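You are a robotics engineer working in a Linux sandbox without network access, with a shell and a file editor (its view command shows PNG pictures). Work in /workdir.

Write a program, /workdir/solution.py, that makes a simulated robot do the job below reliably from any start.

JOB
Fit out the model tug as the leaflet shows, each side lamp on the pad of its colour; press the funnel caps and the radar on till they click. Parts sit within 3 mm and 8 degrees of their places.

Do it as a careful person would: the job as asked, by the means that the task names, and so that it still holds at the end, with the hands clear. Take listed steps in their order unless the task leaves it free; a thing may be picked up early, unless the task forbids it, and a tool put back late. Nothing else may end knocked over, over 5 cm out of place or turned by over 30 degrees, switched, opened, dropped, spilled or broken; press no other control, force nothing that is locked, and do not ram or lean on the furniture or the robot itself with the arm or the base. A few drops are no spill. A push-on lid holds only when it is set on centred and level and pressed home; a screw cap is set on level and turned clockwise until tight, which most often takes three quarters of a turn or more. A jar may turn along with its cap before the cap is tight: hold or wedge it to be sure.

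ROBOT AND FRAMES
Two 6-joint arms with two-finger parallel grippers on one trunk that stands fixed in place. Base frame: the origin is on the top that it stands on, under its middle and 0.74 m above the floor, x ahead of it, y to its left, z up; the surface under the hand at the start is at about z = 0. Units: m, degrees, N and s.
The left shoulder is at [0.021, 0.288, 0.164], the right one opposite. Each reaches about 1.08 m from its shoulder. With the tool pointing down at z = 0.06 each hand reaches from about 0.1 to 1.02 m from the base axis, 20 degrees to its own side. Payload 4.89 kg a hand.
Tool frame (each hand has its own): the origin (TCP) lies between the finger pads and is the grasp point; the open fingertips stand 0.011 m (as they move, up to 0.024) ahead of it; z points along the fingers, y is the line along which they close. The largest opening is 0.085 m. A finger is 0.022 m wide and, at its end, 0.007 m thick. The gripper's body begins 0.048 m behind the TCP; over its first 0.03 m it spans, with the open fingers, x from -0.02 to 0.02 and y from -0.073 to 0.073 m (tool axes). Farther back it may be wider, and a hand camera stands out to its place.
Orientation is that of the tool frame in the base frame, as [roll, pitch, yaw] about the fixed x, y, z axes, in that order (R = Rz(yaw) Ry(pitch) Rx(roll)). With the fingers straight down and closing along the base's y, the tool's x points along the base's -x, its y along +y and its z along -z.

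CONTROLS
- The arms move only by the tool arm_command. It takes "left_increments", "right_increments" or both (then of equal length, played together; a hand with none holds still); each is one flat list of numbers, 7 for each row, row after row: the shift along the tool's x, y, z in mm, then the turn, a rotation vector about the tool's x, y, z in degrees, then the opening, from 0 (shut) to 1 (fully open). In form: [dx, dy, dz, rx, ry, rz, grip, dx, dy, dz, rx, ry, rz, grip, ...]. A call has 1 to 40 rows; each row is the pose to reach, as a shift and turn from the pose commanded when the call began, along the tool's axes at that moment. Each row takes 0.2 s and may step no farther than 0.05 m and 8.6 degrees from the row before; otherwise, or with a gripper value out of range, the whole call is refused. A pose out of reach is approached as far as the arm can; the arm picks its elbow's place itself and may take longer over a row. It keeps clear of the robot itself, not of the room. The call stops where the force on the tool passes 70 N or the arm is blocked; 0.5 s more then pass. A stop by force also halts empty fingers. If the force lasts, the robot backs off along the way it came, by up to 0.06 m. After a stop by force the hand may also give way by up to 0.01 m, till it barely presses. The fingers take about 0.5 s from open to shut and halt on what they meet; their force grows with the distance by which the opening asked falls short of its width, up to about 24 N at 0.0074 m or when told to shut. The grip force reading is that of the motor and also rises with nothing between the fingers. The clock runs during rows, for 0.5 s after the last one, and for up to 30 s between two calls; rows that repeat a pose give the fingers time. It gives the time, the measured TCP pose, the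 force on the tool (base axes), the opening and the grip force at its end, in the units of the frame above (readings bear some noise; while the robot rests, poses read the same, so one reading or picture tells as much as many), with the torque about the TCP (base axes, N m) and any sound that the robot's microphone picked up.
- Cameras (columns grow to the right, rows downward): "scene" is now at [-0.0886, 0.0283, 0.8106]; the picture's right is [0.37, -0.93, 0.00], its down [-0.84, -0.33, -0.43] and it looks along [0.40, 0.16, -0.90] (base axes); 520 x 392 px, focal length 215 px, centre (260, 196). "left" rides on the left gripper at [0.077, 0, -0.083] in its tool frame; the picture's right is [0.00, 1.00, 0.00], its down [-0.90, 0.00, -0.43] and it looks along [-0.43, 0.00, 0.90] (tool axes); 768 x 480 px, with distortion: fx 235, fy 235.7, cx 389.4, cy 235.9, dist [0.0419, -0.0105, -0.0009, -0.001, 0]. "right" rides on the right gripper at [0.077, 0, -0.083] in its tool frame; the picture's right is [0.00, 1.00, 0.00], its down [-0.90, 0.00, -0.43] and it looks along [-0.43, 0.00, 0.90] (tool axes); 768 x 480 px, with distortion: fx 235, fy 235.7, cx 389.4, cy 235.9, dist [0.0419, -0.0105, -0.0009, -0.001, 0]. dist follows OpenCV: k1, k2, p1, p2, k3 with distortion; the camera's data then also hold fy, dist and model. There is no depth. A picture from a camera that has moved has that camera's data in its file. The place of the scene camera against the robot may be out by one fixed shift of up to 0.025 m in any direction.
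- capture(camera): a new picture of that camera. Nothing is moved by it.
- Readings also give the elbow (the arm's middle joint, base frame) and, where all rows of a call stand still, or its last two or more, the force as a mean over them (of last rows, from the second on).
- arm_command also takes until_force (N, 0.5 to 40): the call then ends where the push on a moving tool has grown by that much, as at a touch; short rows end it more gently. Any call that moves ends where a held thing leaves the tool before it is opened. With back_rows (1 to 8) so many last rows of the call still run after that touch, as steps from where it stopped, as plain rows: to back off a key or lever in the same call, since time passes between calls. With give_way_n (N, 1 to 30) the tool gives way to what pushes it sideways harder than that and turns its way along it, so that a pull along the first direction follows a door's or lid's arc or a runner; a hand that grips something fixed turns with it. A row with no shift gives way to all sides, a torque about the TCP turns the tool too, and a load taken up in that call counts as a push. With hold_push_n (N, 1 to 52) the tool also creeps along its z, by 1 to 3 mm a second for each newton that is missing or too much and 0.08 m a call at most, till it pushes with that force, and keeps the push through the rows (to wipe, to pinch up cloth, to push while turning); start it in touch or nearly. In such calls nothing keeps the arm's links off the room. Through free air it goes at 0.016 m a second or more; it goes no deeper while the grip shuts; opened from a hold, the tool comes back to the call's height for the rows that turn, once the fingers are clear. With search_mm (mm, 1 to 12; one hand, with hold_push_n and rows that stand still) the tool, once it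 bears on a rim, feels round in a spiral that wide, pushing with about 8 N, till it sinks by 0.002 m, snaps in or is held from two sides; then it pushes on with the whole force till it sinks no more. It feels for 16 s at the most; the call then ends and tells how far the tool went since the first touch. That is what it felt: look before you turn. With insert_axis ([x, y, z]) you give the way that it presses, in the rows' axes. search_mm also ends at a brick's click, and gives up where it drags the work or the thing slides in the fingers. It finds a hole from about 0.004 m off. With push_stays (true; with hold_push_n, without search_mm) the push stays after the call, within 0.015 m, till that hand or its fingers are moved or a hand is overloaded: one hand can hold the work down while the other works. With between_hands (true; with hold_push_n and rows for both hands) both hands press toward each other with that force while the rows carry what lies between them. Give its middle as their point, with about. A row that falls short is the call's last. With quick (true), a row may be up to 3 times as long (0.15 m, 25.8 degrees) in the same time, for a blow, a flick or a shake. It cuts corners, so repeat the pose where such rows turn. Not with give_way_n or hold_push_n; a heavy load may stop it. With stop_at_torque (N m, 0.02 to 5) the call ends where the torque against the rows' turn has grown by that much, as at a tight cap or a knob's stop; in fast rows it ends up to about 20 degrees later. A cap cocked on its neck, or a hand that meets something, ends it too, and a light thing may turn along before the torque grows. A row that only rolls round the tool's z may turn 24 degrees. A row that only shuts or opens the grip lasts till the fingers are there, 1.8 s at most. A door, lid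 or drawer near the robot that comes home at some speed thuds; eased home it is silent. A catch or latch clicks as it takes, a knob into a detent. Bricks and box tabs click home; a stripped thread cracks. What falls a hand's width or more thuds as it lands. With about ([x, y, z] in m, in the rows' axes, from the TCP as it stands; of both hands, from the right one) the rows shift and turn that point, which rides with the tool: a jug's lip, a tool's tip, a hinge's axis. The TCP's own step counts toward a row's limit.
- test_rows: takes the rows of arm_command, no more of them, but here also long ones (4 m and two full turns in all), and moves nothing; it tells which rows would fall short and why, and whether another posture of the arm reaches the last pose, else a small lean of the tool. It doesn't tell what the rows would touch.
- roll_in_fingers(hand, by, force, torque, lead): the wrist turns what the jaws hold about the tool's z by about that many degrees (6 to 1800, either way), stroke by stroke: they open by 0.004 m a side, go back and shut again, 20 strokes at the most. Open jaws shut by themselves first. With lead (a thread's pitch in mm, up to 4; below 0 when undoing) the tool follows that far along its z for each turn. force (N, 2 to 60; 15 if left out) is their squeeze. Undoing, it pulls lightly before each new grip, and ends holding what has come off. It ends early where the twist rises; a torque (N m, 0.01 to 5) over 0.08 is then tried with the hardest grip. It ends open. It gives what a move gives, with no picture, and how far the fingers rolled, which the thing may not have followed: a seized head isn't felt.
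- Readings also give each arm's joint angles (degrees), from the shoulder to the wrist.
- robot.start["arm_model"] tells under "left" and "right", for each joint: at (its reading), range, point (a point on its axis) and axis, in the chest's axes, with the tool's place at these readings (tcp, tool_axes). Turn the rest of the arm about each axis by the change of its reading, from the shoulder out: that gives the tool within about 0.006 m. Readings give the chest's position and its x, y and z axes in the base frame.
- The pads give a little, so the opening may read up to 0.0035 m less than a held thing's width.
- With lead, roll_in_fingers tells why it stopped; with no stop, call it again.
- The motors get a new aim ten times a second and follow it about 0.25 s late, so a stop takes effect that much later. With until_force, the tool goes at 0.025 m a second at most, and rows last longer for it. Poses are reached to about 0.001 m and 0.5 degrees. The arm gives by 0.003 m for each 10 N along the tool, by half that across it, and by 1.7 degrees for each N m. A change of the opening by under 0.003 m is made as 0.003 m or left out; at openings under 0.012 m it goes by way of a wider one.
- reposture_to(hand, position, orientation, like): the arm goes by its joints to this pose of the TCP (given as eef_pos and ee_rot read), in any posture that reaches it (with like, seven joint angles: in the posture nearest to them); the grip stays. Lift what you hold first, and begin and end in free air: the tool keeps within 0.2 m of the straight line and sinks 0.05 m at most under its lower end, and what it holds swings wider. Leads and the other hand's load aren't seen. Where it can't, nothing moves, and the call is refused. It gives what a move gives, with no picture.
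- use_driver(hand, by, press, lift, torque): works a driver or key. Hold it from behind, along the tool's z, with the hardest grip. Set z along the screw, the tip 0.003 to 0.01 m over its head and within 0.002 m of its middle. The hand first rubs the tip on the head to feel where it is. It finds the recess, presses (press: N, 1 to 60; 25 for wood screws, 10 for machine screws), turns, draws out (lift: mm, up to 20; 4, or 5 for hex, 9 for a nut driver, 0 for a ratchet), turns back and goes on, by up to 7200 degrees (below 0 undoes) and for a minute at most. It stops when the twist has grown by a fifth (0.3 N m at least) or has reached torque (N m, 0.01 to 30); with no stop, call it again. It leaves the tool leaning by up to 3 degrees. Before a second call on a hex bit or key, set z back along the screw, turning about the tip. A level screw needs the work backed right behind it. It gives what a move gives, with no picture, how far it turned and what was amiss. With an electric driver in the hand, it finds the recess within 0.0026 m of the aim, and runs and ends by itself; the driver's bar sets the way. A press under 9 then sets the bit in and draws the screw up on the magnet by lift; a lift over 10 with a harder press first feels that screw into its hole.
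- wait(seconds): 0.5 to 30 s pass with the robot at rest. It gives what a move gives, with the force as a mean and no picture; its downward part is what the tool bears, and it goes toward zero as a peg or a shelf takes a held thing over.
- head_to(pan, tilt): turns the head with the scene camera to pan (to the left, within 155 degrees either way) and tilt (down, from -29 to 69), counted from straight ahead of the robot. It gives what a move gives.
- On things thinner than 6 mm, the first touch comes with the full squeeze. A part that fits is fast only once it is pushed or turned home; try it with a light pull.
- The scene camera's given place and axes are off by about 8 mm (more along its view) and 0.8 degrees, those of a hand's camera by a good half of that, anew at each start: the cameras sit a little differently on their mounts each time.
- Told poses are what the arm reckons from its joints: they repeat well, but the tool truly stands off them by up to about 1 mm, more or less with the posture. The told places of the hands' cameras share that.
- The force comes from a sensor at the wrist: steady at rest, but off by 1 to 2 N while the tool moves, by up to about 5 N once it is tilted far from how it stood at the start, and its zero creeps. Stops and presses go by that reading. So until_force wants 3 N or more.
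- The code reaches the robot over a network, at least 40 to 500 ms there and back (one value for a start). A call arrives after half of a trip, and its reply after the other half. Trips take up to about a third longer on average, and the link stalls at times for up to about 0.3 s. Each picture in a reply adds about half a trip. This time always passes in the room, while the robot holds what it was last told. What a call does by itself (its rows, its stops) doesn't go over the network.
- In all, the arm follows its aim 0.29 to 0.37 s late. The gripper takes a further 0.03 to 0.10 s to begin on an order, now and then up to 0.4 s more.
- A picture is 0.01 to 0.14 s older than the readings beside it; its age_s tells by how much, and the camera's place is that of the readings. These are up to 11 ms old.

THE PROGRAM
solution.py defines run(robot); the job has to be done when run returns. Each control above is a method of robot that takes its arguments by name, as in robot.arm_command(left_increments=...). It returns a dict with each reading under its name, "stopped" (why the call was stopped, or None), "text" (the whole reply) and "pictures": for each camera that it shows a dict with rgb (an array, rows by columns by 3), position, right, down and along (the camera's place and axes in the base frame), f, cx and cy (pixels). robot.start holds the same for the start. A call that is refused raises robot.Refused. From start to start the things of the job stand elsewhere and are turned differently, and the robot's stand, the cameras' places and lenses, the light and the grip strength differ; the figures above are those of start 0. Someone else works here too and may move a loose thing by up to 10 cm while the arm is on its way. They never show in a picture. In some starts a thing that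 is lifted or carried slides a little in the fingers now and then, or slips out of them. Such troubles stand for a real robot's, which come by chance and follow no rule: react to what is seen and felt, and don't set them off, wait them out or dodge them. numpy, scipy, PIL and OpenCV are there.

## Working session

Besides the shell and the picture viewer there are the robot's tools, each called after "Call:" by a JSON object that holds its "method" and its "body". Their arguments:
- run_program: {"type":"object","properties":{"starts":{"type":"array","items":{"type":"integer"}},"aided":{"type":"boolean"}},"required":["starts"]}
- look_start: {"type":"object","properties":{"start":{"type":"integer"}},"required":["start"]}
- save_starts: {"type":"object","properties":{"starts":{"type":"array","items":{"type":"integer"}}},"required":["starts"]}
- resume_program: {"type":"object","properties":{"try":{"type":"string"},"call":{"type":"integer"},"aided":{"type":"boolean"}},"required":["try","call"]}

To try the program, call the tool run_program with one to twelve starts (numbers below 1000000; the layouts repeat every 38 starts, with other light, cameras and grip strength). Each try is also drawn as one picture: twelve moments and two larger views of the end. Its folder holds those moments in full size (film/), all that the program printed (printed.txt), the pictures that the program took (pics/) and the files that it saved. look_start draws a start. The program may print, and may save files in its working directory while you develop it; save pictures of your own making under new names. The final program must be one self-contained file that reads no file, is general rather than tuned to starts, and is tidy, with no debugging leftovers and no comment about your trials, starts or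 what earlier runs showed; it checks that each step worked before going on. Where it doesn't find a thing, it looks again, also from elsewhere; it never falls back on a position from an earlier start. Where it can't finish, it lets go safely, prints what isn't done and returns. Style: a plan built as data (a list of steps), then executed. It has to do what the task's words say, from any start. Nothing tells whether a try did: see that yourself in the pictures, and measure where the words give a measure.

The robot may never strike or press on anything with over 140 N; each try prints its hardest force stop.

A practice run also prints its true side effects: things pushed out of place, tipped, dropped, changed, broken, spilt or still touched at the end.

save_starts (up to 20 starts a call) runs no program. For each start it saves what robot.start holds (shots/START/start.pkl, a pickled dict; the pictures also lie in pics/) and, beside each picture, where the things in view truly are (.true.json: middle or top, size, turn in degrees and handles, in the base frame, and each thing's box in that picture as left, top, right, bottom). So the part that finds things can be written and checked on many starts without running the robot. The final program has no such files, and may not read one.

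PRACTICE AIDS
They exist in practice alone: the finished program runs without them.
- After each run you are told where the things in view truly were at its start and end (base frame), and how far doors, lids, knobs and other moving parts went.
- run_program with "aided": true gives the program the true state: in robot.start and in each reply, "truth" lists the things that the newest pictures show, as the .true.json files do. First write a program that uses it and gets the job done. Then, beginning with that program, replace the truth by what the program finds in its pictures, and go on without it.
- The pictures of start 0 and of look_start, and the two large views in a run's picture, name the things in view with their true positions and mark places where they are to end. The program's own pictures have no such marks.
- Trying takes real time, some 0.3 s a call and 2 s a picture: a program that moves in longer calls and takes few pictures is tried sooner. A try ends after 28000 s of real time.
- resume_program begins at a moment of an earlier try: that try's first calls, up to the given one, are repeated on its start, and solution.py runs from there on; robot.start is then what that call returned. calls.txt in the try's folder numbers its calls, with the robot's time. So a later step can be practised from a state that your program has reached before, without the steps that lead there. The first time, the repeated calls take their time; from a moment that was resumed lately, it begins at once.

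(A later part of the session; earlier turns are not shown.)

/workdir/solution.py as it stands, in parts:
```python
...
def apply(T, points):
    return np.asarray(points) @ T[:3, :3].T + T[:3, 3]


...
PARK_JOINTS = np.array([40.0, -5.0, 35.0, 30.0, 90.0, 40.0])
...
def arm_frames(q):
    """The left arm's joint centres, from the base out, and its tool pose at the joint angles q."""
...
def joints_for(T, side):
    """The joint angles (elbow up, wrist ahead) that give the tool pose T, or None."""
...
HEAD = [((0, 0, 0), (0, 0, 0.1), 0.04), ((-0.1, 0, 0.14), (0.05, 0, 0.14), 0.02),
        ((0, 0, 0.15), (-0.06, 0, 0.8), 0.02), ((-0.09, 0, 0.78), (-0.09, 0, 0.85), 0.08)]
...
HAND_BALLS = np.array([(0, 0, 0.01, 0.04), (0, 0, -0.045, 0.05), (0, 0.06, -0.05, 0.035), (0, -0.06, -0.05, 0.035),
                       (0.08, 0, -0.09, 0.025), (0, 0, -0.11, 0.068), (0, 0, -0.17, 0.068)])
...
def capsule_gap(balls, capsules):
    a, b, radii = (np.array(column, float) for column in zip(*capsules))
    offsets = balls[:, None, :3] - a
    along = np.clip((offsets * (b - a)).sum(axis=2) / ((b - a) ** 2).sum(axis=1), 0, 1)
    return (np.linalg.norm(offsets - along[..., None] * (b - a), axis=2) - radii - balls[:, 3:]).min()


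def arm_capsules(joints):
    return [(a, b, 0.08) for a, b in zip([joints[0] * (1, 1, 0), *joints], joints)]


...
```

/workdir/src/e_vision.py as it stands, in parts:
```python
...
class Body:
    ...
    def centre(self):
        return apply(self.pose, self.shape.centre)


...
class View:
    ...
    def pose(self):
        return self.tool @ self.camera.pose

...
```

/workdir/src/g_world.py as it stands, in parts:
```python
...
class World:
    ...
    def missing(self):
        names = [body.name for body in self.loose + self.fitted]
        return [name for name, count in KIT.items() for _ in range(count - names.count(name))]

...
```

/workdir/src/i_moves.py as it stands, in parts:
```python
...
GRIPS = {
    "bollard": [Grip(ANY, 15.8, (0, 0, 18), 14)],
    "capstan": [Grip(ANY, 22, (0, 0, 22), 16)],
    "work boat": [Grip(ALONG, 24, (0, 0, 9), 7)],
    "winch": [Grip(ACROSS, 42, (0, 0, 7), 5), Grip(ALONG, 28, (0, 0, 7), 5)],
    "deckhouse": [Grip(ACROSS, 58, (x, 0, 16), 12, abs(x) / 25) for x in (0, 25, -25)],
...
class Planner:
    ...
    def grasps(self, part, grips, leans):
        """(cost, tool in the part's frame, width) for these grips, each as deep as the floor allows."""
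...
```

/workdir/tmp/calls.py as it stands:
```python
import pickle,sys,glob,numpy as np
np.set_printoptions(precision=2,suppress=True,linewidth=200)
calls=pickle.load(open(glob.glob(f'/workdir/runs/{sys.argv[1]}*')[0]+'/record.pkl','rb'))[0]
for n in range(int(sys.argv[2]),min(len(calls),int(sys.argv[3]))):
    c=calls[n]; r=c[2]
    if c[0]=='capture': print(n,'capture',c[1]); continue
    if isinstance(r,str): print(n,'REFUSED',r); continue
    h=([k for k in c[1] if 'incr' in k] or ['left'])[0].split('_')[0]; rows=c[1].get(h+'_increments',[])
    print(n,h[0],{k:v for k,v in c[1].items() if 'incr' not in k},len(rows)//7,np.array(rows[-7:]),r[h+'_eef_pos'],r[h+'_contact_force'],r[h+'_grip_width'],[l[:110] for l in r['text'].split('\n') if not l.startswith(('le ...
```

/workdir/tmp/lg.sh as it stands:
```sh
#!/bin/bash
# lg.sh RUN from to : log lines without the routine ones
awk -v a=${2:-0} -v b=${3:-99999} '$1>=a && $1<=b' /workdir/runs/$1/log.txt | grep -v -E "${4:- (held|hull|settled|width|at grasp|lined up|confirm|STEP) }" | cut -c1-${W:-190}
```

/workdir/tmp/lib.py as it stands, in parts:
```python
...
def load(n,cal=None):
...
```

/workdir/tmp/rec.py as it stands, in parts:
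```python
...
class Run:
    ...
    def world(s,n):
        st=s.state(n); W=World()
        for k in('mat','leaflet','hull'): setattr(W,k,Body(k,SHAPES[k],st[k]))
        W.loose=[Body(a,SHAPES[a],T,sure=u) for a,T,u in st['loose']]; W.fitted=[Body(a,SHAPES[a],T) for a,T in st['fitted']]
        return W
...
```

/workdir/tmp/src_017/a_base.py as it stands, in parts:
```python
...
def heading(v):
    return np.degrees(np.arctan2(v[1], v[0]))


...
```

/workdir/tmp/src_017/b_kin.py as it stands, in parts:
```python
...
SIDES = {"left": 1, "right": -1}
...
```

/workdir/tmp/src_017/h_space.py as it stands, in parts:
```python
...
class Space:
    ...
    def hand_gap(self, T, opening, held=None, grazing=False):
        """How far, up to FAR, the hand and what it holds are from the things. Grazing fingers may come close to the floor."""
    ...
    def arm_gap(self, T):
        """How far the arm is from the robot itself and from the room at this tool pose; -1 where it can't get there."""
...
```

View /workdir/runs/018_start12/film/11_2171s.png

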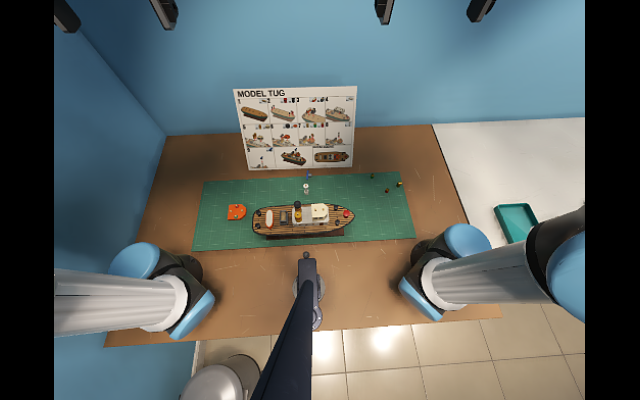

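```bash
cd /workdir; export OMP_NUM_THREADS=1; cat > tmp/dbg2.py <<'E'
exec(open('tmp/rec.py').read())
R=Run('018_start12'); W=R.world(365)
part=[b for b in W.loose if b.name=='funnel cap'][0]; print(part.centre*1000)
P=Planner(W,'left',[])
for hand in SIDES:
  S=P.spaces[hand]
  for lean in (0,12,-12,25,-25,-35,33,40,47,55):
    res=[]
    for c,tool,w in P.grasps(part,GRIPS['funnel cap'],(lean,)):
        T=part.pose@tool; res.append((round(S.arm_gap(T),4),round(S.hand_gap(T,w+.01,grazing=True),4),round(heading(-T[:3,0])),round(c,2)))
    print(hand,lean,sorted(res)[::-1][:3])
for r in ('018_start0','018_start2','018_start3','018_start5','018_start8','018_start9','018_start11','018_start13','018_start20','018_start25','018_start33'):
    W=Run(r).world(0); print(r,[(b.name,(b.centre*1000).round()) for b in W.loose if b.centre[0]<.17],W.missing())
E
python3 tmp/dbg2.py | sed 's/np.float64//g'; tmp/lg.sh 018_start11 170 | head -40; python3 tmp/calls.py 018_start11 190 225 j | cut -c1-330
```

```text
[109.04   4.64   7.95]
left 0 [((-0.0286), np.float32(0.0052), 24, (0.0)), ((-0.0286), np.float32(0.0052), -21, (0.0)), ((-0.0286), np.float32(0.0), 174, (0.0))]
left 12 [((-0.005), np.float32(0.0), 54, (0.81)), ((-0.0056), np.float32(0.0), -36, (0.81)), ((-0.006), np.float32(0.0), -36, (0.27))]
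left -12 [((0.0025), np.float32(0.0), -171, (0.81)), ((0.0023), np.float32(0.0), 174, (0.81)), ((0.0013), np.float32(0.0), -156, (0.81))]
left 25 [((0.0047), np.float32(0.0), 69, (0.47)), ((0.0038), np.float32(0.0), -51, (0.47)), ((0.0036), np.float32(0.0), -66, (0.47))]
left -25 [((0.0208), np.float32(0.0), 159, (0.47)), ((0.0193), np.float32(0.0), -156, (0.47)), ((0.0184), np.float32(0.0), -141, (0.47))]
left -35 [((0.0307), np.float32(0.0), -126, (0.47)), ((0.0222), np.float32(0.0), -141, (0.47)), ((0.0171), np.float32(0.0), 159, (0.47))]
left 33 [((0.0113), np.float32(0.0), -66, (0.47)), ((0.0109), np.float32(0.0), 69, (0.47)), ((0.0092), np.float32(0.0), -51, (0.47))]
left 40 [((0.0202), np.float32(0.0), 39, (0.62)), ((0.0191), np.float32(0.0), 54, (0.62)), ((0.0186), np.float32(0.0), -51, (0.62))]
left 47 [((0.0229), np.float32(0.0), -66, (0.62)), ((0.0225), np.float32(0.0), 39, (0.62)), ((0.0188), np.float32(0.0), 54, (0.62))]
left 55 []
right 0 [((-0.0286), np.float32(0.0052), 24, (0.0)), ((-0.0286), np.float32(0.0052), -21, (0.0)), ((-0.0286), np.float32(0.0), 174, (0.0))]
right 12 [((-0.005), np.float32(0.0), 54, (0.81)), ((-0.0056), np.float32(0.0), -36, (0.81)), ((-0.006), np.float32(0.0), -36, (0.27))]
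right -12 [((0.0025), np.float32(0.0), -171, (0.81)), ((0.0023), np.float32(0.0), 174, (0.81)), ((0.0013), np.float32(0.0), -156, (0.81))]
right 25 [((0.0047), np.float32(0.0), 69, (0.47)), ((0.0038), np.float32(0.0), -51, (0.47)), ((0.0036), np.float32(0.0), -66, (0.47))]
right -25 [((0.0208), np.float32(0.0), 159, (0.47)), ((0.0193), np.float32(0.0), -156, (0.47)), ((0.0184), np.float32(0.0), -141, (0.47))]
right -35 [((0.0305), np.float32(0.0), 129, (0.47)), ((0.0222), np.float32(0.0), -141, (0.47)), ((0.0171), np.float32(0.0), 159, (0.47))]
right 33 [((0.0113), np.float32(0.0), -66, (0.47)), ((0.0109), np.float32(0.0), 69, (0.47)), ((0.0092), np.float32(0.0), -51, (0.47))]
right 40 [((0.0202), np.float32(0.0), 39, (0.62)), ((0.0191), np.float32(0.0), 54, (0.62)), ((0.0186), np.float32(0.0), -51, (0.62))]
right 47 [((0.0243), np.float32(0.0), 69, (0.62)), ((0.0213), np.float32(0.0), 54, (0.62)), ((0.0209), np.float32(0.0), 39, (0.62))]
right 55 []
018_start0 [('funnel', array([144.,   1.,  24.]))] []
018_start2 [('funnel', array([  90., -102.,   24.]))] []
018_start3 [('capstan', array([ 164., -278.,   10.]))] []
018_start5 [] []
018_start8 [] []
018_start9 [('capstan', array([ 119., -229.,   10.])), ('funnel', array([108., -81.,  24.]))] []
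018_start11 [('funnel', array([ 73., -72.,  24.])), ('work boat', array([159., 358.,  17.]))] []
018_start13 [('funnel', array([93., 10., 24.]))] []
018_start20 [('funnel', array([123., -55.,  24.]))] []
018_start25 [('funnel', array([164.,  -2.,  24.]))] []
018_start33 [('funnel', array([151., -35.,  24.])), ('funnel', array([ 159., -179.,   10.]))] []
174 340s REPLY None ["right hand out of reach, approached as far as the arm can: row 1 (row 1: the arm would meet the robot's body; short by 0.005 m and 0.0 degrees)"]
174 340s TROUBLE the arm fell short
175 342s move work boat aside left at [158. 359.  17.] w24 tilt0 lean40>40 sure=False
183 360s inspect work boat 0.96 [0.4 0.1 0.4 0.9 -0.7 179.8] 0.74
183 360s move work boat aside left at [158. 359.  17.] w24 tilt1 lean40>40 sure=True
189 378s REPLY None ["left hand out of reach, approached as far as the arm can: row 5 (row 5: the arm would meet the robot's body; short by 0.005 m and 0.0 degrees)"]
189 378s TROUBLE the arm fell short
190 379s move work boat aside right at [159. 358.  17.] w66 tilt0 lean38>38 sure=False
200 410s inspect work boat 0.89 [0.3 -0.4 0.2 -0.7 0.6 0.1] 0.94
200 410s move work boat aside right at [159. 359.  17.] w60 tilt1 lean20>20 sure=True
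206 428s TROUBLE the fingers did not close on the work boat as they should
208 432s move work boat aside right at [158. 359.  17.] w66 tilt0 lean38>38 sure=False
216 455s inspect work boat 0.90 [11.1 -13.0 1.8 8.6 -2.5 178.2] 5.72
216 455s move work boat None
224 478s inspect work boat 0.83 [-0.2 0.2 -0.6 0.2 -0.2 -179.8] 5.88
224 478s move work boat aside right at [146. 372.  18.] w26 tilt6 lean24>30 sure=True
229 489s REPLY None ["right hand out of reach, approached as far as the arm can: row 3 (row 3: the arm would meet the robot's body; short by 0.006 m and 0.0 degrees)"]
229 489s TROUBLE the arm fell short
230 490s move work boat aside right at [145. 372.  17.] w25 tilt1 lean38>38 sure=False
238 513s inspect work boat 0.88 [0.1 -0.1 -0.2 -0.3 0.1 -0.4] 0.81
240 517s sits capstan 1.17 1.14 [0.1 0.2 -0.2 0.3 0.1 -0.2] []
242 519s sits bollard 0.76 1.10 [0.0 -0.1 0.1 -0.3 -0.2 -0.0] []
244 521s sits bollard 0.94 1.21 [0.1 0.0 0.1 0.2 -0.0 0.3] []
246 524s sits bollard 0.80 1.24 [0.2 0.0 0.0 0.1 -0.3 -0.0] []
248 526s sits bollard 0.80 1.01 [-0.1 -0.3 -0.0 -0.4 0.0 -0.1] []
248 526s move work boat aside right at [145. 372.  17.] w25 tilt1 lean38>37 sure=True
250 537s REPLY None ["right hand out of reach, approached as far as the arm can: row 6 (row 6: the arm would meet the robot's body; short by 0.01 m and 0.0 degrees)"]
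254 541s TROUBLE the arm fell short
254 541s move work boat aside left at [145. 372.  17.] w25 tilt1 lean38>37 sure=True
263 564s REPLY None ["left hand out of reach, approached as far as the arm can: row 7 (row 7: the arm would meet the robot's body; short by 0.005 m and 0.0 degrees)"]
263 564s TROUBLE the arm fell short
264 565s move work boat aside right at [145. 372.  18.] w26 tilt1 lean24>24 sure=False
274 594s inspect work boat 0.89 [-0.2 0.5 0.5 -0.2 -0.4 -0.0] 0.71
274 594s move work boat aside right at [145. 371.  18.] w26 tilt1 lean24>24 sure=True
278 610s REPLY None ["right hand out of reach, approached as far as the arm can: row 2 (row 2: the arm would meet the robot's body; short by 0.004 m and 0.0 degrees)"]
278 610s TROUBLE the arm fell short
279 611s move work boat aside left at [145. 371.  18.] w24 tilt1 lean38>38 sure=False
286 630s inspect work boat 0.90 [-1.0 -0.6 0.6 8.1 -2.8 179.6] 5.06
286 630s move work boat None
294 652s inspect work boat 0.76 [-0.0 0.1 -0.4 0.6 -5.3 178.8] 4.33
190 l {} 3 [  0.46  -0.89 -17.82  -0.13  -0.    -0.08   0.49] [0.1602, 0.3144, 0.0751] [0.5, -1.0, -1.5] 0.0416 [] [39.7, -18.6, 0.0, 149.7, 102.1, 118.8, -41.2]
191 l {} 20 [ 19.44  44.89  41.98  59.8    3.96 -65.26   1.  ] [0.2039, 0.3578, 0.0557] [1.4, -1.3, -0.2] 0.0852 [] [-13.4, -5.9, 0.0, 143.6, 93.6, 99.6, -9.6]
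192 capture {'camera': 'left'}
193 l {} 20 [ 432.86 -207.21 -424.89   -1.72  -43.35   -0.94    1.  ] [0.1999, 0.1484, 0.6609] [0.0, 0.0, -0.9] 0.0852 [] [37.4, -5.4, 0.0, 40.6, 32.7, 90.7, 37.4]
194 l {} 3 [ 27.19   1.54 -22.26   1.9   -1.64   0.2    1.  ] [0.173, 0.1489, 0.6838] [0.5, -0.3, -0.4] 0.0852 [] [40.3, -4.8, 0.0, 35.1, 30.1, 90.1, 40.3]
195 r {} 20 [-182.7   250.03  431.29   -4.87   -1.53  -49.23    1.  ] [0.3544, 0.0987, 0.2534] [0.4, -0.9, -0.7] 0.0852 [] [45.8, 11.4, 0.0, 92.1, 106.4, 86.2, -3.4]
196 r {} 14 [-46.65 280.09 163.09  -6.25  -5.29 -70.43   1.  ] [0.1709, 0.3296, 0.1118] [-0.1, -0.5, 0.2] 0.0852 [] [68.3, 36.6, 0.0, 79.0, 123.2, 80.5, -50.9]
197 capture {'camera': 'right'}
198 r {} 20 [-34.1  -32.27 -82.52 -13.76  19.75 113.58   1.  ] [0.1916, 0.3598, 0.2] [0.0, -0.6, -1.0] 0.0852 [] [64.0, 46.9, 0.0, 45.3, 81.5, 68.4, 55.0]
199 r {} 8 [-48.46  -6.17 108.03   0.38   1.19   7.28   1.  ] [0.1922, 0.3611, 0.081] [-0.1, 0.2, 0.2] 0.0852 [] [63.9, 51.1, 0.0, 55.3, 94.7, 67.8, 61.5]
200 capture {'camera': 'right'}
201 r {} 20 [  48.43   -4.49  -64.4     2.37   -6.38 -122.75    0.92] [0.1759, 0.3566, 0.1599] [-0.1, -0.1, -0.4] 0.0784 [] [65.4, 43.4, 0.0, 58.1, 96.1, 69.6, -57.6]
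202 r {} 11 [ 16.49 -12.53  68.55   2.     0.34 -43.32   0.92] [0.1694, 0.354, 0.089] [0.2, -0.5, -0.6] 0.0784 [] [65.9, 44.9, 0.0, 66.6, 108.0, 70.1, -99.9]
203 capture {'camera': 'right'}
204 r {'until_force': 6} 11 [17.09 -0.55 48.34 -0.88 -0.38  0.11  0.92] [0.1696, 0.3543, 0.0371] [0.0, 0.3, 0.7] 0.0784 [] [65.8, 48.3, 0.0, 68.3, 112.4, 69.9, -100.0]
205 r {'until_force': 6} 3 [ 1.39 -0.06  3.75  0.    0.    0.    0.92] [0.1694, 0.3542, 0.0329] [0.4, -0.1, 0.0] 0.0784 [] [65.8, 48.6, 0.0, 68.4, 112.9, 69.9, -100.0]
206 r {} 2 [0. 0. 0. 0. 0. 0. 0.] [0.1764, 0.3539, 0.0348] [17.2, -1.7, 1.0] 0.0279 [] [65.6, 48.3, 0.0, 68.8, 113.7, 70.7, -98.9]
207 r {} 2 [0.   0.   0.   0.   0.   0.   0.41] [0.1754, 0.3534, 0.0361] [0.1, -0.6, -0.4] 0.0348 [] [65.8, 48.2, 0.0, 68.6, 113.3, 71.2, -98.7]
208 r {} 6 [-19.15   0.83 -51.55  -0.    -0.     0.     0.41] [0.1689, 0.3542, 0.0883] [-0.2, 0.1, -1.1] 0.0348 [] [65.9, 45.2, 0.0, 65.9, 107.1, 70.1, -99.9]
209 r {} 5 [-0.94  4.84  0.54  5.09  8.22 14.46  1.  ] [0.1667, 0.3499, 0.0886] [0.7, 0.4, -0.7] 0.0848 [] [68.4, 42.6, 0.0, 70.7, 115.2, 78.2, -81.2]
210 capture {'camera': 'right'}
211 r {} 20 [ -12.02  -18.09 -110.73  -13.39    5.03  114.59    1.  ] [0.1862, 0.3598, 0.1993] [-0.1, -0.1, -0.7] 0.0848 [] [64.9, 45.6, 0.0, 47.7, 84.7, 70.0, 27.6]
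212 r {} 12 [-38.93 -28.9  107.73  -0.08   3.78  36.17   1.  ] [0.1914, 0.3612, 0.081] [-0.2, 0.4, -0.2] 0.0848 [] [63.9, 51.1, 0.0, 55.3, 94.7, 67.8, 61.7]
213 capture {'camera': 'right'}
214 r {} 20 [  66.27  -25.42  -99.42    9.51  -19.89 -106.95    1.  ] [0.1728, 0.3363, 0.1994] [0.8, 0.1, -0.6] 0.0848 [] [68.0, 34.4, 0.0, 68.5, 108.2, 79.3, -37.8]
215 r {} 8 [ 20.99  -3.79  84.96   2.53  -0.5  -14.16   1.  ] [0.1706, 0.3304, 0.1119] [-0.3, -0.1, -0.5] 0.0848 [] [68.4, 36.7, 0.0, 78.9, 123.2, 80.5, -51.0]
216 capture {'camera': 'right'}
217 r {} 7 [-19.79 -11.42   2.38  -6.24  -0.   -29.34   1.  ] [0.1705, 0.3532, 0.1135] [0.2, -0.8, -0.1] 0.0848 [] [68.3, 41.8, 0.0, 68.1, 111.6, 78.4, -81.2]
218 capture {'camera': 'right'}
219 r {} 20 [-16.69  -3.81 -83.46  -8.49  -5.09 114.99   1.  ] [0.1733, 0.3559, 0.1986] [-0.1, -0.5, -0.4] 0.0848 [] [65.6, 37.9, 0.0, 63.5, 103.5, 69.9, 31.3]
220 r {} 15 [-15.76 -26.8   80.09  -2.83   4.06  64.71   1.  ] [0.1753, 0.3578, 0.1128] [0.1, 0.1, -0.3] 0.0848 [] [64.0, 41.5, 0.0, 71.5, 115.0, 64.8, 94.4]
221 capture {'camera': 'right'}
222 r {} 20 [  24.14  -84.88  -76.29   13.74  -22.23 -120.59    1.  ] [0.1419, 0.2795, 0.1924] [0.0, 0.0, -0.9] 0.0848 [] [70.9, 24.5, 0.0, 86.6, 122.5, 86.0, -18.4]
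223 r {} 2 [ 0. -0.  0.  0. -0. -0.  1.] [0.1419, 0.2794, 0.1924] [0.4, 0.0, -0.8] 0.0848 [] [70.9, 24.5, 0.0, 86.6, 122.6, 86.0, -18.5]
224 capture {'camera': 'right'}
```

```bash
cd /workdir; export OMP_NUM_THREADS=1; cat > tmp/limits.py <<'E'
exec(open('tmp/rec.py').read())
def comps(T,side):
    q=joints_for(T,side)
    if q is None: return None
    joints = arm_frames(q)[0] * (1, side, 1)
    upper, fore, wrist = (np.c_[np.vstack([np.linspace(joints[k], joints[k + 1], count) for k, count in links]), np.full(size, radius)]
                              for links, size, radius in ((((1, 7), (2, 2)), 9, 0.06), (((3, 7),), 7, 0.055), (((4, 3), (5, 3)), 6, 0.065)))
    hand, links = np.c_[apply(T, HAND_BALLS[:, :3]), HAND_BALLS[:, 3]], np.r_[upper, fore, wrist, [[*joints[2], 0.086]]]
    pj, tool = arm_frames(PARK_JOINTS); others = HEAD + arm_capsules(np.r_[pj, [tool[:3, 3]]] * (1, -side, 1))
    out=[]
    B=np.r_[hand,links]
    for i,b in enumerate(B):
        for j,c in enumerate(others): out.append((capsule_gap(b[None],[c]),'o',i,j))
    for i,b in enumerate(np.r_[hand,wrist]):
        for j,c in enumerate(arm_capsules(joints)[:3]): out.append((capsule_gap(b[None],[c]),'s',i,j))
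    return q,[(round(1000*float(g),1),*r) for g,*r in sorted(out)[:3]]
if __name__=='__main__':
  for d in sorted(glob.glob('runs/01[78]_*')):
    calls=pickle.load(open(d+'/record.pkl','rb'))[0]
    for n,c in enumerate(calls):
        if isinstance(c[2],dict) and 'out of reach' in c[2].get('text',''):
            l=[l for l in c[2]['text'].split('\n') if 'out of reach' in l][0]; h=l.split()[0]; r=c[2]
            T=pose(r[h+'_eef_pos'],Rotation.from_euler('xyz',r[h+'_ee_rot'],degrees=True).as_matrix())
            print(d[5:],n,h[0],l.split(': ')[-1][18:],T[:3,3]*1000,comps(T,SIDES[h]))
E
python3 tmp/limits.py; grep -rl test_rows runs/*/solution.py | head; sed -n 1,60p runs/015*/printed.txt | cut -c1-300 | head -40
```

```text
018_start0 232 r  the robot's body; short by 0.003 m and 0.0 degrees) [212.5 442.6  53.9] (array([ 64.5 ,  51.52,  73.94, 153.61,  65.65, 128.92]), [(0.3, 'o', 3, 4), (18.2, 'o', 29, 2), (24.4, 'o', 3, 5)])
018_start0 246 l  the robot's body; short by 0.003 m and 4.0 degrees) [200.5 453.   95.3] (array([ -0.33, -22.76, 154.02, 104.6 , 133.37, -44.45]), [(-3.7, 's', 3, 0), (-0.1, 's', 3, 1), (22.9, 's', 0, 0)])
018_start11 161 r  the robot's body; short by 0.004 m and 0.0 degrees) [159.  324.2  65.1] (array([ 66.85,  38.14, 104.18, 179.97,  73.8 , 161.18]), [(13.1, 'o', 0, 4), (14.2, 'o', 3, 5), (20.9, 'o', 3, 4)])
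018_start11 174 r  the robot's body; short by 0.005 m and 0.0 degrees) [163.5 359.1  82.7] (array([  65.58,   48.68,   59.97,   99.1 ,   67.18, -116.73]), [(-3.6, 'o', 0, 4), (7.0, 'o', 1, 4), (9.3, 'o', 3, 4)])
018_start11 189 l  the robot's body; short by 0.005 m and 0.0 degrees) [161.2 325.5  61. ] (array([ 37.47, -18.06, 152.58, 106.58, 119.88, -43.46]), [(13.8, 's', 3, 1), (14.0, 's', 0, 0), (20.0, 's', 3, 0)])
018_start11 229 r  the robot's body; short by 0.006 m and 0.0 degrees) [166.7 349.6  86.5] (array([ 63.29,  40.78,  79.47, 125.56,  61.2 , -41.86]), [(3.0, 'o', 0, 4), (8.9, 'o', 2, 5), (12.4, 'o', 2, 4)])
018_start11 250 r  the robot's body; short by 0.01 m and 0.0 degrees) [150.4 339.   99.3] (array([ 65.79,  35.43,  98.49, 165.  ,  66.94, 146.98]), [(-3.7, 'o', 0, 4), (0.3, 'o', 3, 5), (15.4, 'o', 1, 4)])
018_start11 263 l  the robot's body; short by 0.005 m and 0.0 degrees) [155.1 323.1  57.4] (array([ 30.71, -18.68, 151.74, 104.18, 114.21, -37.3 ]), [(10.5, 's', 0, 0), (15.1, 's', 3, 1), (19.8, 's', 3, 2)])
018_start11 278 r  the robot's body; short by 0.004 m and 0.0 degrees) [165.4 351.1  89.6] (array([ 64.95,  40.57,  77.93, 124.41,  66.39, 138.29]), [(1.8, 'o', 0, 4), (2.6, 'o', 3, 5), (6.9, 'o', 3, 4)])
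018_start11 296 r  the robot's body; short by 0.009 m and 0.0 degrees) [150.7 338.6  98.8] (array([ 65.82,  35.43,  98.63, 165.29,  67.14, 147.22]), [(-3.2, 'o', 0, 4), (0.6, 'o', 3, 5), (15.9, 'o', 1, 4)])
018_start11 297 r  the robot's body; short by 0.009 m and 0.0 degrees) [150.7 338.6  99. ] (array([ 65.85,  35.41,  98.65, 165.36,  67.24, 147.27]), [(-3.2, 'o', 0, 4), (0.4, 'o', 3, 5), (15.8, 'o', 1, 4)])
018_start11 305 r  the robot's body; short by 0.007 m and 0.0 degrees) [162.  343.3  91.2] (array([ 62.44,  37.62,  96.13, 160.4 ,  57.87, 156.27]), [(1.8, 'o', 0, 4), (6.2, 'o', 3, 5), (14.5, 'o', 3, 4)])
018_start11 329 r  the robot's body; short by 0.011 m and 0.0 degrees) [150.7 339.3  99.4] (array([ 65.88,  35.43,  98.45, 165.07,  67.27, 146.94]), [(-3.7, 'o', 0, 4), (0.1, 'o', 3, 5), (15.3, 'o', 1, 4)])
018_start11 330 r  the robot's body; short by 0.01 m and 0.0 degrees) [150.7 339.3  99.7] (array([ 65.9 ,  35.39,  98.39, 164.88,  67.34, 146.92]), [(-3.7, 'o', 0, 4), (-0.0, 'o', 3, 5), (15.2, 'o', 1, 4)])
018_start11 331 r  the robot's body; short by 0.011 m and 0.0 degrees) [150.7 339.3  99.6] (array([ 65.9 ,  35.4 ,  98.39, 164.89,  67.34, 146.92]), [(-3.7, 'o', 0, 4), (0.0, 'o', 3, 5), (15.2, 'o', 1, 4)])
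018_start11 350 l  the robot's body; short by 0.005 m and 0.0 degrees) [155.4 322.   55.8] (array([ 31.97, -17.38, 151.58, 104.69, 114.77, -36.11]), [(11.5, 's', 0, 0), (18.6, 's', 3, 1), (22.1, 's', 4, 1)])
018_start11 363 r  the robot's body; short by 0.005 m and 0.0 degrees) [152.7 346.   95. ] (array([ 68.13,  37.63,  83.11, 133.5 ,  74.34, -50.29]), [(-4.6, 'o', 0, 4), (1.5, 'o', 2, 5), (3.1, 'o', 1, 4)])
018_start11 378 l  the robot's body; short by 0.005 m and 0.0 degrees) [144.9 310.5  70.5] (array([ 41.98, -21.02, 151.13, 102.61, 116.87, -41.1 ]), [(9.8, 's', 3, 1), (13.8, 's', 0, 0), (18.1, 's', 3, 2)])
018_start11 393 r  the robot's body; short by 0.004 m and 0.0 degrees) [165.1 352.2  89.6] (array([ 65.06,  40.7 ,  77.65, 124.28,  66.56, 138.72]), [(1.0, 'o', 0, 4), (1.3, 'o', 3, 5), (5.3, 'o', 3, 4)])
018_start11 413 r  the robot's body; short by 0.006 m and 0.0 degrees) [164.8 352.1  90.7] (array([ 65.15,  40.51,  77.85, 124.61,  66.78, 138.72]), [(0.8, 'o', 0, 4), (0.9, 'o', 3, 5), (5.3, 'o', 3, 4)])
018_start11 424 r  the robot's body; short by 0.006 m and 0.0 degrees) [165.9 352.7  90.2] (array([ 64.93,  40.72,  77.6 , 124.27,  66.25, -41.64]), [(1.4, 'o', 0, 4), (2.0, 'o', 2, 5), (5.9, 'o', 2, 4)])
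018_start13 209 r  the robot's body; short by 0.005 m and 0.0 degrees) [191.3 430.9  70. ] (array([ 64.63,  51.49,  63.52, 125.47,  62.47, -77.38]), [(8.6, 'o', 0, 4), (10.5, 'o', 2, 4), (17.1, 'o', 1, 4)])
018_start13 223 r  the robot's body; short by 0.004 m and 0.0 degrees) [191.7 431.5  65.1] (array([ 63.47,  51.7 ,  66.02, 129.62,  57.91, 102.37]), [(8.7, 'o', 0, 4), (9.4, 'o', 4, 4), (9.4, 'o', 4, 5)])
runs/005_start5/solution.py
runs/007_start14/solution.py
clock: 515.6
left_eef_pos: [0.1726, 0.1508, 0.6844]
left_ee_rot: [179.6, -0.1, -179.9]
left_contact_force: [0.0, -0.1, 0.2]
left_torque: [0.01, 0.0, -0.02]
left_grip_width: 0.0853
left_grip_force: 0.1
left_joint angles: [40.2, -4.7, 0.0, 34.7, 29.7, 90.2, 40.3]
left_elbow: [0.0289, 0.4371, 0.588]
right_eef_pos: [0.233, 0.4552, 0.1085]
right_ee_rot: [179.7, -4.8, -179.3]
right_contact_force: [1.3, 0.1, 0.3]
right_torque: [-0.01, 0.18, 0.02]
right_grip_width: 0.0853
right_grip_force: 0.0
right_joint angles: [68.9, 68.1, 0.0, 17.5, 84.1, 85.4, 68.2]
right_elbow: [0.195, -0.0489, 0.322]
right hand out of reach, approached as far as the arm can: row 15 (row 15: the arm would meet the robot's body; short by 0.006 m and 1.0 degrees)
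right joints allow a turn about the tool's z of: [100.0, -240.0]
chest position: [-0.0, -0.0002, 0.1641]
chest axes: [[1.0, 0.0, 0.0], [0.0, 1.0, 0.0], [0.0, 0.0, 1.0]]
head pan, tilt: [4.1, 66.2]
{'left_eef_pos': [0.1726, 0.1508, 0.6844], 'left_ee_rot': [179.6, -0.1, -179.9], 'left_joint angles': [40.2, -4.7, 0.0, 34.7, 29.7, 90.2, 40.3], 'right_eef_pos': [0.233, 0.4552, 0.1085], 'right_ee_rot': [179.7, -4.8, -179.3], 'right_joint angles': [68.9, 68.1, 0.0, 17.5, 84.1, 85.4, 68.2], "right jo
```

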